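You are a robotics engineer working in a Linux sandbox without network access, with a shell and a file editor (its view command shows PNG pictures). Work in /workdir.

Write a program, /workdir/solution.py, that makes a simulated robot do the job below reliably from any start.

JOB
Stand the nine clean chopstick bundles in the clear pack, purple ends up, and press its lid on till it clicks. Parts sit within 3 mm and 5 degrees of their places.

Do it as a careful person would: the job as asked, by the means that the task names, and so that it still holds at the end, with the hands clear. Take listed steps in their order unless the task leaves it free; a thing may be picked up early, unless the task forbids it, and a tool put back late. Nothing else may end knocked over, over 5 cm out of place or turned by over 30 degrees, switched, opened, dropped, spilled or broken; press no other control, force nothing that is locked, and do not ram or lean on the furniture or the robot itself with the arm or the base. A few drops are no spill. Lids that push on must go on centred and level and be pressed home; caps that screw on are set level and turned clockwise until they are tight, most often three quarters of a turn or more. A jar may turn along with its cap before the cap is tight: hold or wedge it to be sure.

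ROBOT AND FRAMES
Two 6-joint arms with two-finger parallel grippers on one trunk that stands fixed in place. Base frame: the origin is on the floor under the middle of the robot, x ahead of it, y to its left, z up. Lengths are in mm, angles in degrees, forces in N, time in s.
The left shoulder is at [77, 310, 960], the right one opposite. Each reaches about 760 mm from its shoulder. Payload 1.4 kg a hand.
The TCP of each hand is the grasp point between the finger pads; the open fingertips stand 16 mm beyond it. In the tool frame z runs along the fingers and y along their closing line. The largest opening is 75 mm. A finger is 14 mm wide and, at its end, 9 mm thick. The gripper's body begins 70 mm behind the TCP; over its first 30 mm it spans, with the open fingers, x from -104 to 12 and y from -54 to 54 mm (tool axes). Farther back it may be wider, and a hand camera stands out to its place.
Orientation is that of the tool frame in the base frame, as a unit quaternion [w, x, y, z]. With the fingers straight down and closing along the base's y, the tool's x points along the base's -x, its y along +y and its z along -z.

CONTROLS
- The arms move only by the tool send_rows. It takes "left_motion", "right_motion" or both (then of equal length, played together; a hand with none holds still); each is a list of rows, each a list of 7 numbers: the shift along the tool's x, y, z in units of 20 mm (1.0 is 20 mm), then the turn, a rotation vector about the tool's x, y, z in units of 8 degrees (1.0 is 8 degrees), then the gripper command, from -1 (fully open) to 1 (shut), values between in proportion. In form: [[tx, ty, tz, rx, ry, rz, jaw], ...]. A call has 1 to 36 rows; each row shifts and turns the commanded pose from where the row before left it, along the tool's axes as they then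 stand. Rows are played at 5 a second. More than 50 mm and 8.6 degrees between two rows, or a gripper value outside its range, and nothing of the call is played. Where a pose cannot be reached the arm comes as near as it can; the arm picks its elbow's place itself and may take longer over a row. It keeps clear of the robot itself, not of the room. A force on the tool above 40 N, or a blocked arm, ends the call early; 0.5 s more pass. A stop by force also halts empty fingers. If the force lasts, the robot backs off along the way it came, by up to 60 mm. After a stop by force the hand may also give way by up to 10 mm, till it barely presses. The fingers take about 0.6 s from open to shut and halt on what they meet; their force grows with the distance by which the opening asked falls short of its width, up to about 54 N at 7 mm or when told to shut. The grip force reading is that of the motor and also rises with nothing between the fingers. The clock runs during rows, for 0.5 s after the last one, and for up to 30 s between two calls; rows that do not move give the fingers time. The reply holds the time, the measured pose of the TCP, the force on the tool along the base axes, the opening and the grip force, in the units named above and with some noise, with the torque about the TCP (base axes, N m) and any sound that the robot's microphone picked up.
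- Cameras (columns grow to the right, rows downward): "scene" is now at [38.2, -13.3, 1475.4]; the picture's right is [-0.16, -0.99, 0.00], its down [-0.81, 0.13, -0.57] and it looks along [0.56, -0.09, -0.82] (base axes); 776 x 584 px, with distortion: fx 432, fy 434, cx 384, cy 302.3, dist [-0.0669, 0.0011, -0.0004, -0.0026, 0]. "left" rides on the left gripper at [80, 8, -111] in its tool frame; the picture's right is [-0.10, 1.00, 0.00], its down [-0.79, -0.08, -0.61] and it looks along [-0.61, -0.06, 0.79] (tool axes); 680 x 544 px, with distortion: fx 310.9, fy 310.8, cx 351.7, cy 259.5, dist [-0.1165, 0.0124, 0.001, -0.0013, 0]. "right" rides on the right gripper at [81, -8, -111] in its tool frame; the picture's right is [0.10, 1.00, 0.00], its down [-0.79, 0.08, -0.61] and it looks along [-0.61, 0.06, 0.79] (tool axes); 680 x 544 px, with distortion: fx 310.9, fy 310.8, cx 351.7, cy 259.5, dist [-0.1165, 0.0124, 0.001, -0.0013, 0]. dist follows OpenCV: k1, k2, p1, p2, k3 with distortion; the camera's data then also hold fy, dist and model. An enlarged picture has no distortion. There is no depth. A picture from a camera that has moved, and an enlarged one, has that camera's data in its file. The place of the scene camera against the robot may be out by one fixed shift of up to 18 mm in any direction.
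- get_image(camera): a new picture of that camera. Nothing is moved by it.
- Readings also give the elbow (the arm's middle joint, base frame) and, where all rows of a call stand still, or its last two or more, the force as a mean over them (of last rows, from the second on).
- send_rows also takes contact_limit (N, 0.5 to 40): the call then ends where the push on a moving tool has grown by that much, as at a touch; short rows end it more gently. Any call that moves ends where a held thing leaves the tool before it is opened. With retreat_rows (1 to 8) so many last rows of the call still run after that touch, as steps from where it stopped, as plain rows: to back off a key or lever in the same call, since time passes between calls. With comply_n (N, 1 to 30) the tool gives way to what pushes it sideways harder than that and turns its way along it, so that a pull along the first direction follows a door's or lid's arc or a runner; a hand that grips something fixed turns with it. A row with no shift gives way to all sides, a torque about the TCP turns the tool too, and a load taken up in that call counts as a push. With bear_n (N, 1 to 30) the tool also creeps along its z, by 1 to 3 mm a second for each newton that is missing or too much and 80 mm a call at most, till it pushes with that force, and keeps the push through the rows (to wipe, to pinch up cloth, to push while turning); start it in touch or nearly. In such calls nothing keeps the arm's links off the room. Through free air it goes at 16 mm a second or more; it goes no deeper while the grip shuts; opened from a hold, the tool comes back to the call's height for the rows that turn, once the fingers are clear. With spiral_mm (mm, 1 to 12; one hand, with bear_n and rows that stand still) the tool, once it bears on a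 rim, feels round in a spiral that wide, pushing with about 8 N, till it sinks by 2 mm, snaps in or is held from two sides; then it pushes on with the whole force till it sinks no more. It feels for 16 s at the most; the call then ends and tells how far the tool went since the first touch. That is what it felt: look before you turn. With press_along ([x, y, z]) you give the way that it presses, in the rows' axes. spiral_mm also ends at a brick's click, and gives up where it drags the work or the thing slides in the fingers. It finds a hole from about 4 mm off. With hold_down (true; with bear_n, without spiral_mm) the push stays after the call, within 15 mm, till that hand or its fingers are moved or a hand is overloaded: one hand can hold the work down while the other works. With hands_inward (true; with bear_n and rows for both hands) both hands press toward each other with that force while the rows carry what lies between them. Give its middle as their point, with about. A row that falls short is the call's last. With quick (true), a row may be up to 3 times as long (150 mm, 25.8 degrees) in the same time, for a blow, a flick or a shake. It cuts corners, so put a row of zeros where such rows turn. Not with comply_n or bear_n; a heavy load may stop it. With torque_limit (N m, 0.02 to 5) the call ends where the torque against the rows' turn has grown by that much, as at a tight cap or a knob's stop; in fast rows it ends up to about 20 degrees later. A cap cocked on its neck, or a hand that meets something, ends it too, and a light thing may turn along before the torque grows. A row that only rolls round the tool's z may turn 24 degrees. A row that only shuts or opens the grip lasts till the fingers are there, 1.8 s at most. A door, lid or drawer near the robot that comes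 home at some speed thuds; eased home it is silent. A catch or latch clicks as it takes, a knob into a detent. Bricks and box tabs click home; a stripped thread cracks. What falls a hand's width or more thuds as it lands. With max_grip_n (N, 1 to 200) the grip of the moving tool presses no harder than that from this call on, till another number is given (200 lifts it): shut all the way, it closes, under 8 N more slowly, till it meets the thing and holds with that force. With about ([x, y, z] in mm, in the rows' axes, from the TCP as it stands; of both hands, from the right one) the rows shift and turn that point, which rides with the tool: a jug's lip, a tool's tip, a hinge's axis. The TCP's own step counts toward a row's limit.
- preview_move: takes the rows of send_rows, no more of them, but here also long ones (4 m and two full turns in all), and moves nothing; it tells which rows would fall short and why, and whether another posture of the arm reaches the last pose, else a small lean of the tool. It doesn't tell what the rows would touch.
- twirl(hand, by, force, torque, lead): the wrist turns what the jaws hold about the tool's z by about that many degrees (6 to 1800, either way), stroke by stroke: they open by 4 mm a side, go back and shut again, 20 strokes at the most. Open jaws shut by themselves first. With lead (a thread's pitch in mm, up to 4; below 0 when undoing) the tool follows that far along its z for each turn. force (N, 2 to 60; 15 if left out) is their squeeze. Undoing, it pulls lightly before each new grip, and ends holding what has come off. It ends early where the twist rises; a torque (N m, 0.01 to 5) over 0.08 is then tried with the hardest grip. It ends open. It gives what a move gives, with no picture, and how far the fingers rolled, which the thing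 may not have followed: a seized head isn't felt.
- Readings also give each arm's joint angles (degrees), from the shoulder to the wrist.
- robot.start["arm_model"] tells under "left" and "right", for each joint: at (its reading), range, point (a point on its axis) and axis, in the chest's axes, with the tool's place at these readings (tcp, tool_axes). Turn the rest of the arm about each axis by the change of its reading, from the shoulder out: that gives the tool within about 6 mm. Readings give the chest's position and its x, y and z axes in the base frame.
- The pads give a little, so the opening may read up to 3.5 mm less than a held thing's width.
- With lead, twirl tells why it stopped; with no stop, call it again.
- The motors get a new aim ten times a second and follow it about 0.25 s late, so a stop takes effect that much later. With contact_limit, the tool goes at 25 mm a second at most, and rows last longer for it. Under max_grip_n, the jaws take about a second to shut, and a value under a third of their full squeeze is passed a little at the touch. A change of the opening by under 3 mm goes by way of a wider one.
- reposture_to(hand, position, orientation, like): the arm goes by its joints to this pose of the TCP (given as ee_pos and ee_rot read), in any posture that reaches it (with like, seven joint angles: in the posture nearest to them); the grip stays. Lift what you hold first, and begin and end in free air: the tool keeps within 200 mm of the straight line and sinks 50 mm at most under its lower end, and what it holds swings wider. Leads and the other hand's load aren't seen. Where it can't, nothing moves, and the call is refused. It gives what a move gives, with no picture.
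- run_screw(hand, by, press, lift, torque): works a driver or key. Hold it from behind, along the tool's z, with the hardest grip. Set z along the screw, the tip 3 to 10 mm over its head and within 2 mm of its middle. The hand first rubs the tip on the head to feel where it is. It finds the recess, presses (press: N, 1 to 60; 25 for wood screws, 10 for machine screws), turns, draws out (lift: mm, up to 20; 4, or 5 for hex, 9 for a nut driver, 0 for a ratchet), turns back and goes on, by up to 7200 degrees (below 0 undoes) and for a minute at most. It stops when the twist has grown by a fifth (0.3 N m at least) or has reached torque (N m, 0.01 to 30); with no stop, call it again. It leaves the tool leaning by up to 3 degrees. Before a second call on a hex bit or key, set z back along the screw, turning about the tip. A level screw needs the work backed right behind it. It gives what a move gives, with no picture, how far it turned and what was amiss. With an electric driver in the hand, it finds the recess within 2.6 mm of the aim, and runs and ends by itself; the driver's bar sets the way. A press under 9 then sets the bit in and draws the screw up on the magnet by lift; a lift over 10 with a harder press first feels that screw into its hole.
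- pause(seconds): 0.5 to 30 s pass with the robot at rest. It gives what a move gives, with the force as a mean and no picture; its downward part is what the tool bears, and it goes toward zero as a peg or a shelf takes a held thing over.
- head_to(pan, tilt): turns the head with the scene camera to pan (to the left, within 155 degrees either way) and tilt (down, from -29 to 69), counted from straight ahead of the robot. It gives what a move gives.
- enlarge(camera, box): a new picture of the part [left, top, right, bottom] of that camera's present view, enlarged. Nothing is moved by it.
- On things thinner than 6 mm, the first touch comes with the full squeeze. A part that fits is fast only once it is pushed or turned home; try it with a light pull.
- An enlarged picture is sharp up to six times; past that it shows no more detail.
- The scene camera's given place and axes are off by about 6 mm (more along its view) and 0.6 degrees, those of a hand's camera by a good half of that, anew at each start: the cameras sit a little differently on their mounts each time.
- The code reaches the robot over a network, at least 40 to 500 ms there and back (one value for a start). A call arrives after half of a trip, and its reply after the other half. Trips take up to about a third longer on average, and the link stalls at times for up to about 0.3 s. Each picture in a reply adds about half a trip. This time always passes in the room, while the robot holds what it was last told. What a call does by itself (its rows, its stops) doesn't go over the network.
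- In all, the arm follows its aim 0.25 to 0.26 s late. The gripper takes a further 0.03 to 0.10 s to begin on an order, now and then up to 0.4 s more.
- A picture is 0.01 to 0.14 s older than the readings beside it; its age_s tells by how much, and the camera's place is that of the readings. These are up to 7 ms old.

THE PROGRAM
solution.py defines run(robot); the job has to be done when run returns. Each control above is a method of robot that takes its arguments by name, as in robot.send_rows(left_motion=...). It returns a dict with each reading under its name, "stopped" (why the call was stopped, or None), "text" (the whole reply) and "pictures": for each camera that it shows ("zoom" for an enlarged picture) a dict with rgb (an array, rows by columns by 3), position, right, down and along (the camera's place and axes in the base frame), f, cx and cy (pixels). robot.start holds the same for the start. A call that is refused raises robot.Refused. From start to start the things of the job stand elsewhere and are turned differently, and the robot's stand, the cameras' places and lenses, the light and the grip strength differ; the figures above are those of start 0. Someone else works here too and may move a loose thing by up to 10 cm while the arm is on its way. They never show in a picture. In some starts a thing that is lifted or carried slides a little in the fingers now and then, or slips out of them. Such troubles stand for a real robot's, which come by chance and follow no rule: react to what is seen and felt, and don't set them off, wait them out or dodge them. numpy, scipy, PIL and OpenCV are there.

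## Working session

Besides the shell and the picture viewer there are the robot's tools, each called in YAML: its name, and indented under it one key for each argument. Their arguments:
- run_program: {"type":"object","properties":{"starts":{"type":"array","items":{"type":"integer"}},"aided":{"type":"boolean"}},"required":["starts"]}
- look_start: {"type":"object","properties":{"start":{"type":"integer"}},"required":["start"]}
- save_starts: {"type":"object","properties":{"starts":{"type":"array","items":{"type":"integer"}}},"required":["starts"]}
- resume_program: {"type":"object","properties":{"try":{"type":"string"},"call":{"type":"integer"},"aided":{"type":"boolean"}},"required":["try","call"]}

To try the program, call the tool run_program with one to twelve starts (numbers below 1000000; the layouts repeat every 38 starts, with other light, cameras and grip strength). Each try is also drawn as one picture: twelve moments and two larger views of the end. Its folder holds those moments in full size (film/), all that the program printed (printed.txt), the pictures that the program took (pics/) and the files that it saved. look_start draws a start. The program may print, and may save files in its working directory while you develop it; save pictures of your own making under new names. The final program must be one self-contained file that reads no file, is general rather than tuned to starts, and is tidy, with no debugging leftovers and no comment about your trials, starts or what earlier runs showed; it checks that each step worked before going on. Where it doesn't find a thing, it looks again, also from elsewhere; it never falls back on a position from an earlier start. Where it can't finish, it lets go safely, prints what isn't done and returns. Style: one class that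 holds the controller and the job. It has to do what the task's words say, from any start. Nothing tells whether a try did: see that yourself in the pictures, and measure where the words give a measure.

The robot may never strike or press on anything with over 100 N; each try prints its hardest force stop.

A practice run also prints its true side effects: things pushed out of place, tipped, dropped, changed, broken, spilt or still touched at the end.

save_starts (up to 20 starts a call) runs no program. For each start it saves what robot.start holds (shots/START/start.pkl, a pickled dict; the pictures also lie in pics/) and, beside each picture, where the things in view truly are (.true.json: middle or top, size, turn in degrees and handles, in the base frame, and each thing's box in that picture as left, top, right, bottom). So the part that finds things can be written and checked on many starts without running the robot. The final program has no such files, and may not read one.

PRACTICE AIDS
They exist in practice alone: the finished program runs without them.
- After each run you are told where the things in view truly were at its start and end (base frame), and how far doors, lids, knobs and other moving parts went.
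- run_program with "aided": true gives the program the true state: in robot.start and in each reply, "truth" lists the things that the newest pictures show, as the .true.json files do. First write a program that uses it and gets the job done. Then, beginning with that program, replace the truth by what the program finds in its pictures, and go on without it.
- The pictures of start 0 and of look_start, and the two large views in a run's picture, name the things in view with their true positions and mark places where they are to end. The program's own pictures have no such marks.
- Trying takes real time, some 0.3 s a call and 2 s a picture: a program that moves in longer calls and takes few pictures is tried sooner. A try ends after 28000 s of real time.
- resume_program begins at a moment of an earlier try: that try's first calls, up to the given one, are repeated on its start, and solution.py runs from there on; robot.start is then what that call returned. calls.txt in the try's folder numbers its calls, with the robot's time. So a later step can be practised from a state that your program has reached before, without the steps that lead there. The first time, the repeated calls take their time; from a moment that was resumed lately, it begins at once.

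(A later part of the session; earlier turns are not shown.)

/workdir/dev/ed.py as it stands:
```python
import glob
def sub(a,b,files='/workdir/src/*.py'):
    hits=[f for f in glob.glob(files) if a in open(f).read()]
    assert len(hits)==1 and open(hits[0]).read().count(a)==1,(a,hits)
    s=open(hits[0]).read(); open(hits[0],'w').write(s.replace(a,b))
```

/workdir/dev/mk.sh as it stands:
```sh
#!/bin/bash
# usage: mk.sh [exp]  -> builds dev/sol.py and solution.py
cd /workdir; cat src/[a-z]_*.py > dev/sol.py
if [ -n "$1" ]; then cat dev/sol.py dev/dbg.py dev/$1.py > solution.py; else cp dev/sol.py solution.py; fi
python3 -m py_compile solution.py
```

```bash
cd /workdir; cat src/f_pick.py src/g_fill.py
```

```text
    # ------------------------------------------------------------------ picking up and handing over

    def check_place(self, name, share):
        """Forgets a thing whose edges do not show where they should, unless searches keep finding it there."""
        if share < 0.35 and self.setbacks < 3:
            raise RuntimeError('the %s is not where it was' % self.things.pop(name)['kind'])

    def seize(self, side, width, away):
        """Shuts the fingers on something this wide, or else opens them again and backs off."""
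        before = self.jaw[side]
        self.grip(side, 0)
        if abs(self.opening[side] - width) > 4.5 or self.opening[side] < EMPTY:
            self.grip(side, 37.5 * (1 - before))
            self.shift(side, away)
            raise RuntimeError('the %s hand missed' % side)

    def attach(self, name, side):
        """Records that a hand has shut on a thing; the pads have centred and squared it."""
        T = inv(self.hand(side)) @ self.where(name)
        axis = np.abs(T[1, :2]).argmax()
        T = pose(axes=Rotation.align_vectors([Y], [T[:3, axis] * np.sign(T[1, axis])])[0].as_matrix()) @ T
        T[1, 3] = 0
        if name != 'lid' and self.things[name].pop('stray', False) and (self.opening[side] > 24.4) != axis:
            T = T @ pose(axes=turn(Z * 90))
        self.things[name].update(hand=side, pose=T, ready=False, askew=False)
        self.restart(name, [2, 0.5, 2, 0.4, 2, 0.4])

    def rise(self, name):
        """How far a thing has to be lifted to come clear of the table, the pack and what stands in it."""
        points = carry(inv(self.where('pack')), cloud(thing_solids(self.things[name]['kind'], self.where(name))))
        over = points[(np.abs(points[:, :2]) < 48).all(1), 2]
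        return max(50, (PACK_FLOOR + 2 * HALF_LENGTH if name == 'lid' else PACK_RIM) + 25 - over.min(initial=999))

    def bundle_grips(self, name):
        """The ways to take a resting bundle, easiest first: hand, its pose in the bundle's frame, way out, twist."""
        T, rise, choices = self.where(name), Z * self.rise(name), []
        leans, twists = np.reshape(np.meshgrid((0, 7, -7, 14, -14, 22, -22), (0, 25, -25, 45, -45)), (2, -1))
        askew = pose(axes=turn(np.outer(twists, X)) @ turn(np.outer(leans, Z)))
        for roll, way, along, tilt in itertools.product(
                (0, 90, 180, 270), (1, -1), range(-100, 101, 20), (0, 10, 20, 28, 36, 44)):
            face, grip = pose(Z * along, turn(Z * roll)), pose(X * 8, np.c_[way * Z, way * Y, -X] @ turn(Y * -tilt))
            out, grips = (T @ face)[:3, 0], face @ askew @ grip
            for side in SIGN if out[2] > -0.4 and (T @ face @ grip)[2, 3] > TABLE + 55 * (1 - out[2]) else ():
                margins = np.min([joints(side, pose(shift) @ T @ grips)[1] for shift in (out * 0, out * 60, rise)], 0)
                if margins.max() > 4:
                    costs = 8 * self.passes(side, face @ grip) + abs(along) / 10 + tilt / 5 + abs(leans) + abs(twists)
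                    costs += 200 / np.maximum(margins, 1) + 4 * self.setbacks * self.random.random(len(grips))
                    choices += [(costs[i], side, grips[i], out, twists[i]) for i in np.flatnonzero(margins > 4)]
        return [choice[1:] for choice in sorted(choices, key=lambda choice: choice[0])]

    def choose_bundle(self):
        """The next bundle, and the easiest way to take it that has room; nothing should lie on it."""
        middle = carry(self.where('pack'), Y * 25 * SIGN[self.filler])
        names = sorted(self.named('bundle'), key=lambda name: abs(self.where(name)[1, 3] - middle[1]))
        loose, grips = self.named('bundle', 'spoilt'), lru_cache(None)(self.bundle_grips)
        fingers = lru_cache(None)(lambda opening: cloud(hand_solids(pose(), opening)))
        room = lru_cache(None)(lambda side, opening: self.room(side, [OTHER[side], *loose], opening))
        for (wanted, between, width, may_twist), name in itertools.product(PICKING, names):
            T, solids = self.where(name), self.solids(without=[name, *SIGN])
            axis, others = carry(T, grid(0, 0, (-115, 115))), solids[:1]
            others += [solid for other in loose if other != name for solid in thing_solids('bundle', self.where(other))]
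            for side, grip, out, twist in grips(name) if clearance(axis + Z * 20, others).min() > between else ():
                tools, opening = pose(np.outer((0, 30, 60), out)) @ T @ grip, width + 0.6 * abs(twist)
                swing = pose(tools[0, :3, 3], turn(out * twist)) @ pose(-tools[0, :3, 3])
                if (not twist or may_twist and clearance(carry(swing, axis), solids).min() > 13 + between) and all(
                        clearance(carry(tool, fingers(opening)), others).min() > between
                        and room(side, opening)(tool) > wanted for tool in tools):
                    return name, side, grip, out, opening
        raise RuntimeError('no hand reaches a bundle' if names else 'no clean bundle is found')

    def pick(self):
        name, side, grip, out, opening = self.choose_bundle()
        self.grip(side, opening)
        self.travel(side, pose(out * 60) @ self.where(name) @ grip)
        stray = self.things[name].get('stray', False)
        self.doubt(name, [3, 3, 2, 1, 1, 2] if stray else [2, 2, 0, 0, 0, 1])
        shares = self.measure([self.picture(side)], self.resting(), (8, 5, 3, 2), rough=stray)[name]
        self.check_place(name, min(shares.get('sides', 1), shares.get('ends', 1), max(shares.values(), default=1)))
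        goal, rise = self.where(name) @ grip, self.rise(name)
        self.straight(side, pose(out * 30) @ goal, 10)
        self.settle(side, pose(out * 26) @ goal)
        self.straight(side, goal, 8)
        self.settle(side, goal, 3, 1)
        self.seize(side, 25, out * 60)
        self.attach(name, side)
        self.shift(side, Z * (rise + 15), 20)

    def next_grips(self, tool, passes):
        """The other hand's grips that lead, in so many passes, to a grip on the purple end for standing the bundle."""
        if passes == 1:
            grips = [pose(Z * 104, np.c_[-Z, np.cross(way, -Z), way] @ turn(Y * self.tilt)) for way in (Y, -Y)]
        else:
            grips = [pose(Z * along, np.c_[end, np.cross(way, end), way])
                     for along in (0, -30, 25, -60, -90, 42, -104) for end in (Z, -Z) for way in (X, -X, Y, -Y)]
        for grip in grips:
            if (abs(grip[2, 3] - tool[2, 3]) > 55
                    and clearance(cloud(hand_solids(grip, 60)), hand_solids(tool, 26)).min() > 20
                    and (passes == 1 or next(self.next_grips(grip, passes - 1), None) is not None)):
                yield grip

    def passes(self, side, tool):
        """How often a bundle in this grip has to change hands."""
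        return 2 if side == self.filler else 1 if list(self.next_grips(tool, 1)) else 3

    def meeting(self, name, grips):
        """A pose low over the table, and one of the grips, at which one hand can take a thing from the other."""
        giver, pack = self.things[name]['hand'], self.where('pack')
        taker, here = OTHER[giver], self.where(name)
        others = self.solids(without=[name, *SIGN]) + [box(pose(), (0, 999), (-999, 999), (0, TABLE + 30))]
        beside = pack @ pose([0, 92 * SIGN[self.filler], 400], pointing(-82 * SIGN[self.filler], self.tilt))
        backed = [[-44, 0, -220], [-85, -25, -140], [-85, 25, -140], [70, 0, -166]]
        postures = {giver: joints(giver, self.hand(giver))[0], taker: joints(taker, beside)[0]}

        def worth(T, grip):
            tools = {giver: T @ inv(self.held(name)), taker: T @ grip}
            margins = [joints(side, tool @ pose(Z * back))[1] for side, tool in tools.items() for back in (0, -55)]
            left, right = (bones(side, tools[side]) for side in SIGN)
            arms = np.hstack([left, right, *(carry(tool, backed) for tool in tools.values())])
            margins += [(left[:, 8, 1] - right[:, 8, 1] - 170) / 3,
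                        (norm(left[:, :9, None] - right[:, None, :9], axis=3).min((1, 2)) - 120) / 3,
                        (clearance(arms, others).min(1) - 60) / 2,
                        (clearance(carry(T, np.linspace(Z * -120, Z * 120, 7)), others).min(1) - 35) / 2]
            way = norm(T[:, :3, 3] - here[:3, 3], axis=1) + norm(T[:, :3, 3] - beside[:3, 3] + Z * 105, axis=1)
            for side in {giver, self.filler}:
                way += norm(joints(side, tools[side])[0] - postures[side], axis=1) * 2
            return np.minimum(np.min(margins, 0), 15) - self.peril(T) - way / 100

        results = []
        for grip in grips:
            places = pack[:3, 3] + self.random.uniform([-40, -240, 120], [120, 240, 450], (2000, 3))
            poses = pose(places, Rotation.random(2000, random_state=self.random).as_matrix())
            for spread in np.linspace(1.5, 0.2, 12):
                best = poses[worth(poses, grip).argsort()[-8:]]
                changes = nudge(self.random.normal(size=(160, 6)) * [18, 18, 18, 7, 7, 7] * spread)
                poses = np.vstack([best, np.repeat(best, 20, 0) @ changes])
            results.append((worth(best, grip)[-1], best[-1], grip))
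        return max(results, key=lambda result: result[0])[1:]

    def find_in_hand(self, name, views):
        """Measures how a held thing sits in the fingers, and searches farther if it seems to have slid."""
        state, cover, results = self.state, self.cover, []
        for spread in (3, 11):
            self.state, self.cover = state.copy(), cover.copy()
            self.doubt(name, [spread, 0, spread, 0, 0.9 * spread, 1.3 + spread / 6])
            shares = self.measure(views, [name], (6, 4, 3, 2), rough=True)[name]
            results.append((np.mean(list(shares.values()) or 1) - spread / 80, self.state, self.cover, shares))
            if results[-1][0] > 0.65:
                break
        value, self.state, self.cover, shares = max(results, key=lambda result: result[0])
        return shares

    def check_grip(self, name, share):
        """Has a held thing put down if its edges do not show where they should."""
        if share < 0.3:
            self.things[name]['askew'] = True
            raise RuntimeError('the %s is not seen in the hand' % self.things[name]['kind'])

    def hand_over(self, name):
        """Passes a bundle to the other hand."""
        giver = self.things[name]['hand']
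        taker = OTHER[giver]
        tool = inv(self.held(name))
        grips = list(itertools.islice(self.next_grips(tool, self.passes(giver, tool)), 8))
        if not grips:
            raise RuntimeError('the other hand finds no grip')
        T, grip = self.meeting(name, grips)
        self.travel(giver, T @ tool)
        zoom = self.picture('scene', carry(self.where(name), grid((-40, 40), (-40, 40), (40, 160))[::7]))
        self.jaw[taker] = -0.6
        self.travel(taker, self.where(name) @ grip @ pose(Z * -55))
        self.check_grip(name, max(self.find_in_hand(name, [self.picture(taker), zoom]).values(), default=1))
        goal = self.where(name) @ grip
        if clearance(cloud(hand_solids(goal, 60)), hand_solids(self.hand(giver), 26)).min() < 4:
            raise RuntimeError('the bundle has slid in the fingers')
        self.straight(taker, goal, 12)
        self.settle(taker, goal, 3)
        self.seize(taker, 25, goal[:3, 2] * -55)
        self.grip(giver, 55)
        self.attach(name, taker)
        self.things[name]['ready'] = grip[2, 3] > 100
        self.straight(giver, self.hand(giver) @ pose(Z * -55))
        self.park(giver)

    def set_down(self, name, worth=lambda T: 0, fit=lambda T: True):
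        """Puts a held thing down at the best place that is free and within reach; if need be on other bundles."""
        side, here = self.things[name]['hand'], self.where(name)
        places = [carry(self.where('pack'), [x, y, 0]) for x in range(-20, 220, 32) for y in range(-270, 271, 30)]
        if name == 'lid':
            poses = [pose(place, turn(Z * heading)) for place in places for heading in range(0, 360, 15)]
        else:
            poses = [pose(Z * up) @ lying(place, heading) @ pose(axes=turn(Z * roll)) for place in places
                     for heading in range(0, 360, 30) for roll in (0, 90, 180, 270) for up in (0, 38)]
        poses, grip, room = np.array(poses), inv(self.held(name)), self.room(side, [OTHER[side]])
        margins = np.min([joints(side, pose(Z * up) @ poses @ grip)[1] for up in (0, 50)], 0)
        values = np.minimum(margins, 20) - norm(poses[:, :2, 3] - here[:2, 3], axis=1) / 25
        values -= poses[:, 2, 3] + np.maximum(poses[:, 0, 3] - 540, 0) / 8
        values -= np.maximum(carry(self.where('pack'), X * 30)[0] - (poses @ grip)[:, 0, 3], 0) / 4
        choices = [(value + worth(T), T) for value, T in zip(values[margins > 5], poses[margins > 5])]
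        for value, T in sorted(choices, key=lambda choice: -choice[0]):
            if all(room(pose(Z * up) @ T @ grip) > 10 + up / 4 for up in (2, 50)) and fit(T):
                bends = self.route(side, pose(Z * 45) @ T @ grip, 60)
                if bends is not None:
                    break
        else:
            raise RuntimeError('there is no room to put the %s down' % self.things[name]['kind'])
        self.travel(side, pose(Z * 45) @ T @ grip, bends)
        self.straight(side, pose(Z * 12) @ T @ grip, 8)
        self.straight(side, pose(Z * -3) @ T @ grip, 4)
        self.grip(side, self.opening[side] + 18)
        self.note_stray(name, self.things[name]['kind'], T)
        self.shift(side, Z * 70)
    # ------------------------------------------------------------------ filling the pack

    def choose_filler(self):
        """Chooses the hand that best reaches over the pack from its side, and how far its fingers dip."""
        def margin(choice):
            side, tilt = choice
            places = itertools.product((-PITCH, PITCH), (-PITCH * SIGN[side], 95 * SIGN[side]), (265, 390))
            return min(joints(side, self.where('pack') @ pose(place, pointing(-90 * SIGN[side], tilt)))[1]
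                       for place in places) + tilt

        self.filler, self.tilt = max(itertools.product(SIGN, (2, 5, 8)), key=margin)

    def upright(self, name, place, swing=0):
        """The tool's pose when its bundle stands with its foot at a place in the pack's frame."""
        side = SIGN[self.filler]
        facing = turn(Z * (180 * (self.held(name)[2, 1] * side > 0) + swing * side))
        return self.where('pack') @ pose(place + Z * HALF_LENGTH, facing) @ inv(self.held(name))

    def foot(self, name):
        """Where a bundle's white end is, in the pack's frame."""
        return carry(inv(self.where('pack')) @ self.where(name), Z * -HALF_LENGTH)

    def steer(self, name, place, sink):
        """Moves a held bundle's foot toward a place over the pack, and down."""
        self.shift(self.filler, self.where('pack')[:3, :3] @ [*0.8 * (place - self.foot(name)[:2]), -sink], 3)

    def next_cell(self):
        """The rows are filled from the back, each from the side away from the filling hand."""
        row, column = divmod(len(self.named('standing')), 3)
        return PITCH * np.array([1 - row, (column - 1) * SIGN[self.filler]])

    def expect_in_cell(self):
        name = 'cell %d' % len(self.named('standing'))
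        self.note(name, 'bundle', self.where('pack') @ pose([*self.next_cell(), PACK_FLOOR + HALF_LENGTH]))
        return name

    def count_cell(self):
        """Counts the next cell as filled if it shows a purple end at the height of a standing bundle."""
        name = self.expect_in_cell()
        T = self.where(name)
        view = self.picture('scene', carry(T, [[-30, -30, 20], [30, 30, 140]]))
        faces = [project(view, self.eye(view), carry(T, grid(-12, (-8, 8), span))) for span in ((85, 100), (56, 70))]
        band, body = (np.nanmean(sample(view['purple'], pixels)) for pixels in faces)
        if band > 0.2 and band > 2 * body:
            self.things[name]['kind'] = 'standing'
        else:
            del self.things[name]
        return name in self.things

    def stand(self, name):
        """Stands the bundle that the filling hand holds in the next cell."""
        side, cell = self.filler, self.next_cell()
        free = np.array([-1, SIGN[side]])
        beside = np.array([PITCH - 6, 92 * SIGN[side], PACK_RIM + 26])
        abreast = beside + X * (cell[0] - PITCH)
        self.travel(side, self.upright(name, beside, 8))
        for offset in [(0, 0), (0, 0), (0, 3), (3, 0), (0, -3), (-3, 0), (3, 4), (-3, -4), (-3, 4), (3, -4)]:
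            zoom = self.picture('scene', carry(self.where(name), [Z * -180, Z * 140]))
            shares = self.find_in_hand(name, [self.picture(side), zoom])
            self.check_grip(name, max(shares.get('body', 0), shares.get('cuff', 0)))
            place = cell + free * offset
            if self.foot(name)[0] > abreast[0] + 20:
                self.straight(side, self.upright(name, abreast, 8), 15)
            self.straight(side, self.upright(name, [*cell + 5 * free, PACK_RIM + 26]), 12)
            for _ in range(12):
                height = self.foot(name)[2]
                if height < DIVIDER_TOP + 8:
                    break
                self.steer(name, place - 2.5 * np.sign(cell) * (height > PACK_RIM - 2), 5)
            self.steer(name, place, 26)
            if self.foot(name)[2] < DIVIDER_TOP - 7:
                self.straight(side, self.upright(name, [*cell, 62]), 8)
                if self.foot(name)[2] < 85:
                    break
            self.shift(side, Z * (PACK_RIM + 55 - self.foot(name)[2]))
            self.straight(side, self.upright(name, abreast, 8), 12)
        else:
            raise RuntimeError('the bundle does not go into its cell')
        self.steer(name, cell, self.foot(name)[2] - 46)
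        self.grip(side, 45)
        del self.things[name]
        self.straight(side, pose(Z * 40) @ self.hand(side) @ pose(Z * -30))
        self.expect_in_cell()
        self.park(side)
        if not self.count_cell():
            raise RuntimeError('the bundle does not stand in its cell')
        self.setbacks = 0

    def fill(self):
        """Takes the next step with the next bundle."""
        held = self.held_by(*SIGN)
        if not held:
            self.pick()
        elif self.held_by(self.filler) and self.things[held[0]]['ready']:
            self.stand(held[0])
        else:
            self.hand_over(held[0])
```

```bash
cd /workdir; cat src/h_lid.py src/i_work.py; cat dev/exp_h.py dev/dbg.py
```

```text
    # ------------------------------------------------------------------ closing the pack

    def over_pack(self, height, aside=0):
        """The lid's pose at a height over the pack, its tab across the rows and its x away from the filling hand."""
        side = SIGN[self.filler]
        return self.where('pack') @ pose([0.6 * aside, aside * side, height], turn(Z * (aside / 5 - 90) * side))

    def closing_dips(self):
        """How far the fingers that hold the tab may dip, if they are to put the lid on."""
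        return [dip for dip in (2, 8, 15, 25, 35) if all(
            joints(self.filler, self.over_pack(*place) @ tab_grip(0, dip))[1] > 6
            for place in ((LID_SEAT - 15, 0), (280, 0), (280, 125)))] or [2]

    def lid_grips(self):
        """The ways to take the lid, best first, as (hand, its pose in the lid's frame, way out, opening, closes)."""
        T, rise, dips, choices = self.where('lid'), Z * self.rise('lid'), self.closing_dips(), []
        for side, heading, dip, twist in itertools.product(
                SIGN, (0, 90, 180, 270), (2, 8, 15, 25, 35, 50, 65, 80), (0, 10, -10, 20, -20, 30, -30)):
            by_ends, grip = heading % 180 > 0, tab_grip(heading + twist, dip)
            closing = (T @ grip)[:3, 1]
            out = unit(np.cross(np.cross(closing, Z + 0.3 * T[:3, 2]), closing))
            margin = joints(side, pose([out * 0, out * 50, rise]) @ T @ grip)[1].min()
            if margin > 4 and not (by_ends and abs(twist) > 10):
                closes = side == self.filler and not by_ends and dip in dips
                cost = 60 * (not closes) + 20 * by_ends + abs(twist) + 150 / margin + abs(dip - 12) / 5
                cost += 4 * self.setbacks * self.random.random()
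                choices.append((cost, side, grip, out, 75 if by_ends else 36 + abs(twist), closes))
        return [choice[1:] for choice in sorted(choices, key=lambda choice: choice[0])]

    def lid_grip(self):
        """The best of those ways that has room."""
        T, choices = self.where('lid'), self.lid_grips()
        rooms = {(side, opening): self.room(side, ['lid', OTHER[side]], opening)
                 for side, opening in {(choice[0], choice[3]) for choice in choices}}
        for wanted, (side, grip, out, opening, closes) in itertools.product((18, 8, 3), choices):
            if all(rooms[side, opening](pose(out * back) @ T @ grip) > wanted for back in (0, 50)):
                return side, grip, out, opening, closes
        raise RuntimeError('no hand reaches the lid')

    def look_at_lid(self):
        """Measures the resting lid from the side with a hand's camera."""
        target = carry(self.where('lid'), Z * 85)
        for side in (self.filler, OTHER[self.filler]):
            if self.visit(side, target, (-60, -50, -70, -35), (30, 40, 50), (330, 380, 280)):
                self.doubt('lid', [3, 3, 0, 0, 0, 2])
                shares = self.measure([self.picture(side)], ['lid'], rough=True)['lid']
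                return self.check_place('lid', np.mean(list(shares.values()) or 1))

    def pick_lid(self):
        self.look_at_lid()
        side, grip, out, opening, closes = self.lid_grip()
        self.park(OTHER[side])
        self.grip(side, opening)
        self.travel(side, pose(out * 50) @ self.where('lid') @ grip)
        self.doubt('lid', [2, 2, 2, 0, 0, 1])
        shares = self.measure([self.picture(side)], ['lid'], rough=True)['lid']
        self.check_place('lid', max(shares.values(), default=1))
        goal, rise = self.where('lid') @ grip, self.rise('lid')
        for back, step in ((32, 6), (12, 4), (0, 3)):
            self.straight(side, pose(out * back) @ goal, step)
        self.settle(side, goal, 3, 1)
        self.seize(side, 2 * TAB[0] if opening == 75 else 2 * TAB[1], out * 50)
        self.attach('lid', side)
        self.things['lid']['ready'] = closes
        self.shift(side, Z * (rise + 15))

    def move_lid(self):
        """Stands the lid where the filling hand can take it for closing."""
        dips, side = self.closing_dips(), self.filler
        room = self.room(side, ['lid', *SIGN], 60)
        twists = np.tile([0, 15, -15, 28, -28], 2 * len(dips[:2]))
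        grips = np.array([tab_grip(heading + twist, dip) for heading in (0, 180) for dip in dips[:2]
                          for twist in twists[:5]])

        def worth(T):
            return 2 * np.max(np.minimum(20, joints(side, T @ grips)[1] - 6) - abs(twists) / 5)

        def fit(T):
            return any(room(tool) > 18 for tool in (T @ grips)[joints(side, T @ grips)[1] > 6])

        self.set_down('lid', worth, fit)
        self.park(OTHER[side])

    def lid_over_pack(self):
        """Where the middle of the lid's rim is, in the pack's frame."""
        return (inv(self.where('pack')) @ self.where('lid'))[:3, 3]

    def lid_view(self):
        corners = list(itertools.product((-62, 62), (-62, 62), (-12, 175)))
        return self.picture('scene', carry(self.where('lid'), corners))

    def lid_tool(self, height, aside=0):
        """The filling hand's pose when its lid is at a place over the pack."""
        flip = turn(Z * 180 * (self.held('lid')[2, 0] < 0))
        return self.over_pack(height, aside) @ pose(axes=flip) @ inv(self.held('lid'))

    def sink_lid(self, height, offset):
        """Lowers the lid's rim, upright and over a place, to a height or onto what stops it. Gives where it got."""
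        side, lowest = self.filler, np.inf
        while True:
            rim = self.lid_over_pack()[2]
            if rim < lowest - 3:
                lowest, idle, free = rim, 0, self.command[side]
            if rim < height:
                return rim
            if idle >= 20:
                self.glide(side, free, 10)
                return rim
            sink = 20 if PACK_RIM + 45 < rim < 240 and not idle else 5
            lid, aimed = self.where('lid'), pose([*offset, 0]) @ self.lid_tool(rim) @ self.held('lid')
            goal = pose(Z * -sink) @ lid @ nudge(gap(lid, aimed) * ([0.8] * 3 + [0.4] * 3))
            self.straight(side, goal @ inv(self.held('lid')), 3)
            idle += sink

    def learn_rim(self, height):
        """Corrects the state by the height at which the held lid's rim is felt to be."""
        self.doubt(self.filler + ' play', [2.5] * 3 + [0] * 3)
        T, slopes = self.linearise(lambda: self.where('lid'), ['lid', self.filler, self.filler + ' play'])
        row = np.r_[Z, np.cross(T[:3, 3], Z)] @ slopes
        gain = self.cover @ row / (row @ self.cover @ row + 0.5)
        self.state += gain * height
        self.cover -= np.outer(gain, row @ self.cover)

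    def put_lid_on(self):
        """Slides the held lid over the bundles and onto the pack's neck, and lets go of it."""
        side = self.filler
        for offset in [(0, 0), (0, 0), (0, 0), (-2, 0), (2, 0), (0, -2), (0, 2), (-3, -3), (3, 3), (3, -3), (-3, 3)]:
            rim = self.lid_over_pack()
            if norm(rim[:2]) > 25 or rim[2] > 220:
                self.travel(side, self.lid_tool(285, 125))
                shares = self.find_in_hand('lid', [self.picture(side), self.lid_view()])
                self.check_grip('lid', shares.get('near rim', 0) - 0.15)
                self.straight(side, self.lid_tool(285), 12)
            if self.sink_lid(PACK_RIM + 18, offset) > PACK_RIM + 18:
                self.shift(side, Z * (305 - self.lid_over_pack()[2]), 6)
                continue
            self.doubt('lid', [1.5, 0.5, 1.5, 0.5, 1.5, 0.5])
            self.measure([self.lid_view()], ['lid'])
            rim = self.sink_lid(LID_SEAT + 2, offset)
            if rim < PACK_RIM - 10:
                break
            self.learn_rim(PACK_RIM - rim)
            self.shift(side, Z * 40, 6)
        else:
            raise RuntimeError('the lid does not go onto the pack')
        self.grip(side, 34)
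        self.note('lid', 'lid', self.over_pack(LID_SEAT + 2), (0.7, 0.7, 3, 1, 1, 1))
        self.straight(side, pose(Z * 50) @ self.hand(side) @ pose(Z * -20))
        self.park(side)

    def press_lid(self):
        """Presses the lid home with the fingertips on both sides of its tab, step by step harder till it clicks."""
        top, choices = self.over_pack(LID_SEAT + LID_HEIGHT), []
        for side, heading, dip in itertools.product(SIGN, range(-180, 180, 20), range(35, 91, 5)):
            T = top @ pose(axes=pointing(heading, dip)) @ pose(Z * -16)
            margin, twist = joints(side, pose([Z * -40, Z * 50]) @ T)[1].min(), abs((heading + 90) % 180 - 90)
            if margin > 3 and twist <= 20:
                choices.append((min(margin, 12) + dip / 2 - twist / 2 + 3 * self.setbacks * self.random.random(), side, T))
        if not choices:
            raise RuntimeError('no hand reaches over the lid')
        value, side, T = max(choices, key=lambda choice: choice[0])
        self.grip(side, 34)
        self.travel(side, pose(Z * 50) @ T)
        self.settle(side, pose(Z * 45) @ T, 2)
        self.straight(side, pose(Z * 8) @ T, 6)
        self.settle(side, pose(Z * 6) @ T, 2, 2)
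        way, idle = [self.command[side]], np.array(self.reply[side + '_wrist_force'])
        for _ in range(30):
            push = self.reply[side + '_wrist_force'] - idle
            if self.reply['stopped'] or push[2] > (22 if self.clicked else 32):
                break
            error = (T - self.hand(side))[:2, 3]
            self.shift(side, [*0.5 * error + 0.3 * push[:2] * (push[2] > 5), -5], 3, may_stop=True)
            way.append(self.command[side])
        self.glide(side, way[0], 8)
        self.shift(side, Z * 55)
        self.park(side)
        shares = self.measure([self.lid_view()], ['lid'])['lid']
        self.closed = self.clicked and shares.get('near rim', 0) > 0.5 and self.lid_over_pack()[2] < LID_SEAT + 5
        if not self.closed:
            raise RuntimeError('the lid is not home')

    def find_lid_on_pack(self):
        """Looks for a lid that is nowhere else on the pack, where its rim is hard to tell from the label."""
        self.note('lid', 'lid', self.over_pack(LID_SEAT + 10), (1.5, 1.5, 10, 1.5, 1.5, 1.5))
        shares = self.measure([self.lid_view()], ['lid'], rough=True)['lid']
        if shares.get('near rim', 0) < 0.5 or shares.get('tab', 0) < 0.25:
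            del self.things['lid']
            raise RuntimeError('the lid is not found')

    def close(self):
        """Takes the next step with the lid."""
        if 'lid' not in self.things:
            self.find_lid_on_pack()
        rim = self.lid_over_pack()
        if self.things['lid']['hand']:
            self.put_lid_on() if self.things['lid']['ready'] else self.move_lid()
        elif norm(rim[:2]) < 12 and rim[2] < PACK_RIM - 8:
            self.press_lid()
        else:
            self.clicked = False
            self.pick_lid()

    # ------------------------------------------------------------------ the whole job

    def prepare(self):
        """Clears the scene camera's view, finds the things and learns how far off the arms read."""
        for side in SIGN:
            self.play(side, sweep(side, [joints(side, T)[0] for T in (self.command[side], self.parking(side))]))
        self.find_pack()
        self.find_bundles()
        self.choose_filler()
        self.survey()

    def clear_hands(self, keep_load):
        """Takes the hands away from what they were at, and puts down what they hold unless they are to keep it."""
        self.searching = False
        for side in sorted(SIGN, key=lambda side: len(self.held_by(side))):
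            self.relax(side)
            for name in self.held_by(side):
                if self.room(side)(self.hand(side)) < 15:
                    self.shift(side, Z * self.rise(name), may_stop=True)
                if not keep_load or self.things[name]['askew']:
                    self.set_down(name)
            if not self.held_by(side):
                self.grip(side, max(self.opening[side], 38))
                if self.room(side)(self.hand(side)) < 25:
                    self.straight(side, pose(Z * 30) @ self.hand(side) @ pose(Z * -35), 15, may_stop=True)
                self.park(side)

    def recover(self):
        """After a setback: clears the hands and, if they are empty, looks afresh."""
        self.clear_hands(keep_load=self.setbacks % 3)
        if not self.held_by(*SIGN):
            if len(self.named('standing')) < 9:
                self.count_cell()
            self.survey()

    def attempt(self, step):
        """Takes a step, and tells whether it went without a setback."""
        try:
            step()
        except (RuntimeError, ValueError, LookupError, self.robot.Refused) as trouble:
            print('Setback: %s.' % trouble)
            self.setbacks += 1
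            return False
        return True

    def work(self):
        """Does the job step by step, and recovers from setbacks as long as it makes headway."""
        smooth = True
        while not self.closed and self.setbacks < PATIENCE:
            if 'pack' not in self.things:
                smooth = self.attempt(self.prepare)
            elif not smooth:
                smooth = self.attempt(self.recover)
            else:
                smooth = self.attempt(self.fill if len(self.named('standing')) < 9 else self.close)
        if self.closed:
            print('Done: nine bundles stand in the pack and the lid has clicked home.')
        else:
            any(self.attempt(partial(self.clear_hands, keep_load=False)) for _ in range(3))
            print('Not done: %d of nine bundles stand in the pack, and the lid is not home.'
                  % len(self.named('standing')))


def run(robot):
    Packer(robot).work()

import builtins, traceback, sys
def instrument(P):
    def show(*a):
        builtins.print('[%d]'%P.robot.n,*a); P.say('>>>',*a)
        e=sys.exc_info()[1]
        if e is not None and not isinstance(e,RuntimeError): builtins.print(traceback.format_exc())
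    globals()['print']=show
def run(robot):
    t=Tap(robot); P=Dbg(t); instrument(P)
    try: P.work()
    finally: P.flush(); t.save()


import pickle, time
np.set_printoptions(precision=1, suppress=True, linewidth=200)
class Tap:
    """records every call"""
    def __init__(s, robot): s.robot=robot; s.start=robot.start; s.Refused=robot.Refused; s.n=0; s.log=[]; s.truth=robot.start.get('truth')
    def __getattr__(s, name):
        def call(**k):
            r=getattr(s.robot,name)(**k); s.n+=1; s.last=r
            s.log.append((name,k,dict(r,pictures={c:dict({a:b for a,b in p.items() if a!='rgb'},jpg=cv2.imencode('.jpg',np.asarray(p['rgb']),[1,94])[1]) for c,p in (r.get('pictures') or {}).items()})))
            if r.get('truth'): s.truth=r['truth']
            return r
        return call
    def save(s):
        pickle.dump((s.start,s.log),open('log.pkl','wb'))
class Dbg(Packer):
    debug=[]; notes=[]; shots=0
    def say(self,*a): self.notes.append(' '.join([str(self.robot.n)]+[str(x) for x in a]))
    def flush(self): pickle.dump(self.snaps,open('snaps.pkl','wb')); open('notes.txt','w').write('\n'.join(self.notes)+'\n')
    def picture(self,camera,around=None):
        v=super().picture(camera,around); v['rgb']=np.asarray(list(self.robot.last['pictures'].values())[0]['rgb']); v['n']=self.robot.n; return v
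    def measure(self,views,names,*a,**k):
        before={n:self.where(n) for n in names}
        r=super().measure(views,names,*a,**k)
        f=lambda d:' '.join('%s%d'%(k[:2],min(9,v*10)) for k,v in sorted(d.items()))
        if len(names)==1: self.say('measure',[v['camera'] for v in views],names[0],f(r[names[0]]),'moved',gap(before[names[0]],self.where(names[0])))
        else: self.say('measure',[v['camera'] for v in views],'|'.join(n[-2:].strip()+':'+''.join('%d'%min(9,v*10) for k,v in sorted(r[n].items())) for n in names))
        for v in views: cv2.imwrite('o_%03d.jpg'%v['n'],self.overlay(v,names))
        return r
    def snap(self,tag):
        import copy
        self.snaps.append((tag,self.robot.n,copy.deepcopy({k:v for k,v in self.__dict__.items() if k not in('robot','whole','reply','snaps','recover')}),self.robot.truth))
    snaps=[]
    def look_around(self):
        v=super().look_around(); self.snap(('looked',[x['n'] for x in v],[x['eye'] for x in v])); return v
    def survey(self):
        super().survey(); self.snap(('surveyed',)); p=self.where('pack')[:3,3]
        for n in self.resting()+self.named('spoilt'):
            if self.things[n].get('stray') or self.things[n]['kind']=='spoilt': self.say('   ',n,self.things[n]['kind'],self.where(n)[:3,3]-p,'z',(self.where(n)[:3,2]*100).round())
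        self.say('surveyed',len(self.named('bundle')),'+',len(self.named('standing')))
    def overlay(self,view,names,file=None,k=2):
        im=cv2.resize(view['rgb'][...,::-1].copy(),None,fx=k,fy=k,interpolation=cv2.INTER_CUBIC)
        for s in self.sightings([view],names):
            for p in project(view,s['eye'],s['points']):
                cv2.circle(im,tuple(np.int32((p*k+(k-1)/2)*16).tolist()),36,(0,0,255) if s['is_line'] else (0,170,0),-1,cv2.LINE_AA,4)
        if file: cv2.imwrite(file,im)
        return im
```

```bash
cd /workdir/dev; export OMP_NUM_THREADS=1 OPENBLAS_NUM_THREADS=1; python3 - <<'E'
from ed import sub
sub("""                choices.append((min(margin, 12) + dip / 2 - twist / 2 + 3 * self.setbacks * self.random.random(), side, T))
""","""                value = min(margin, 12) + dip / 2 - twist / 2 + 3 * self.setbacks * self.random.random()
                choices.append((value, side, T))
""")
E
cd ..; dev/mk.sh; awk 'length>120{print FILENAME": "FNR}' solution.py; python3 -m pyflakes solution.py 2>&1 | head; wc -l solution.py; grep -n "^class\|^def run" solution.py; cp -r src dev/src_032
```

```text
python3.13: No module named pyflakes
1600 solution.py
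441:class Packer:
1599:def run(robot):
```

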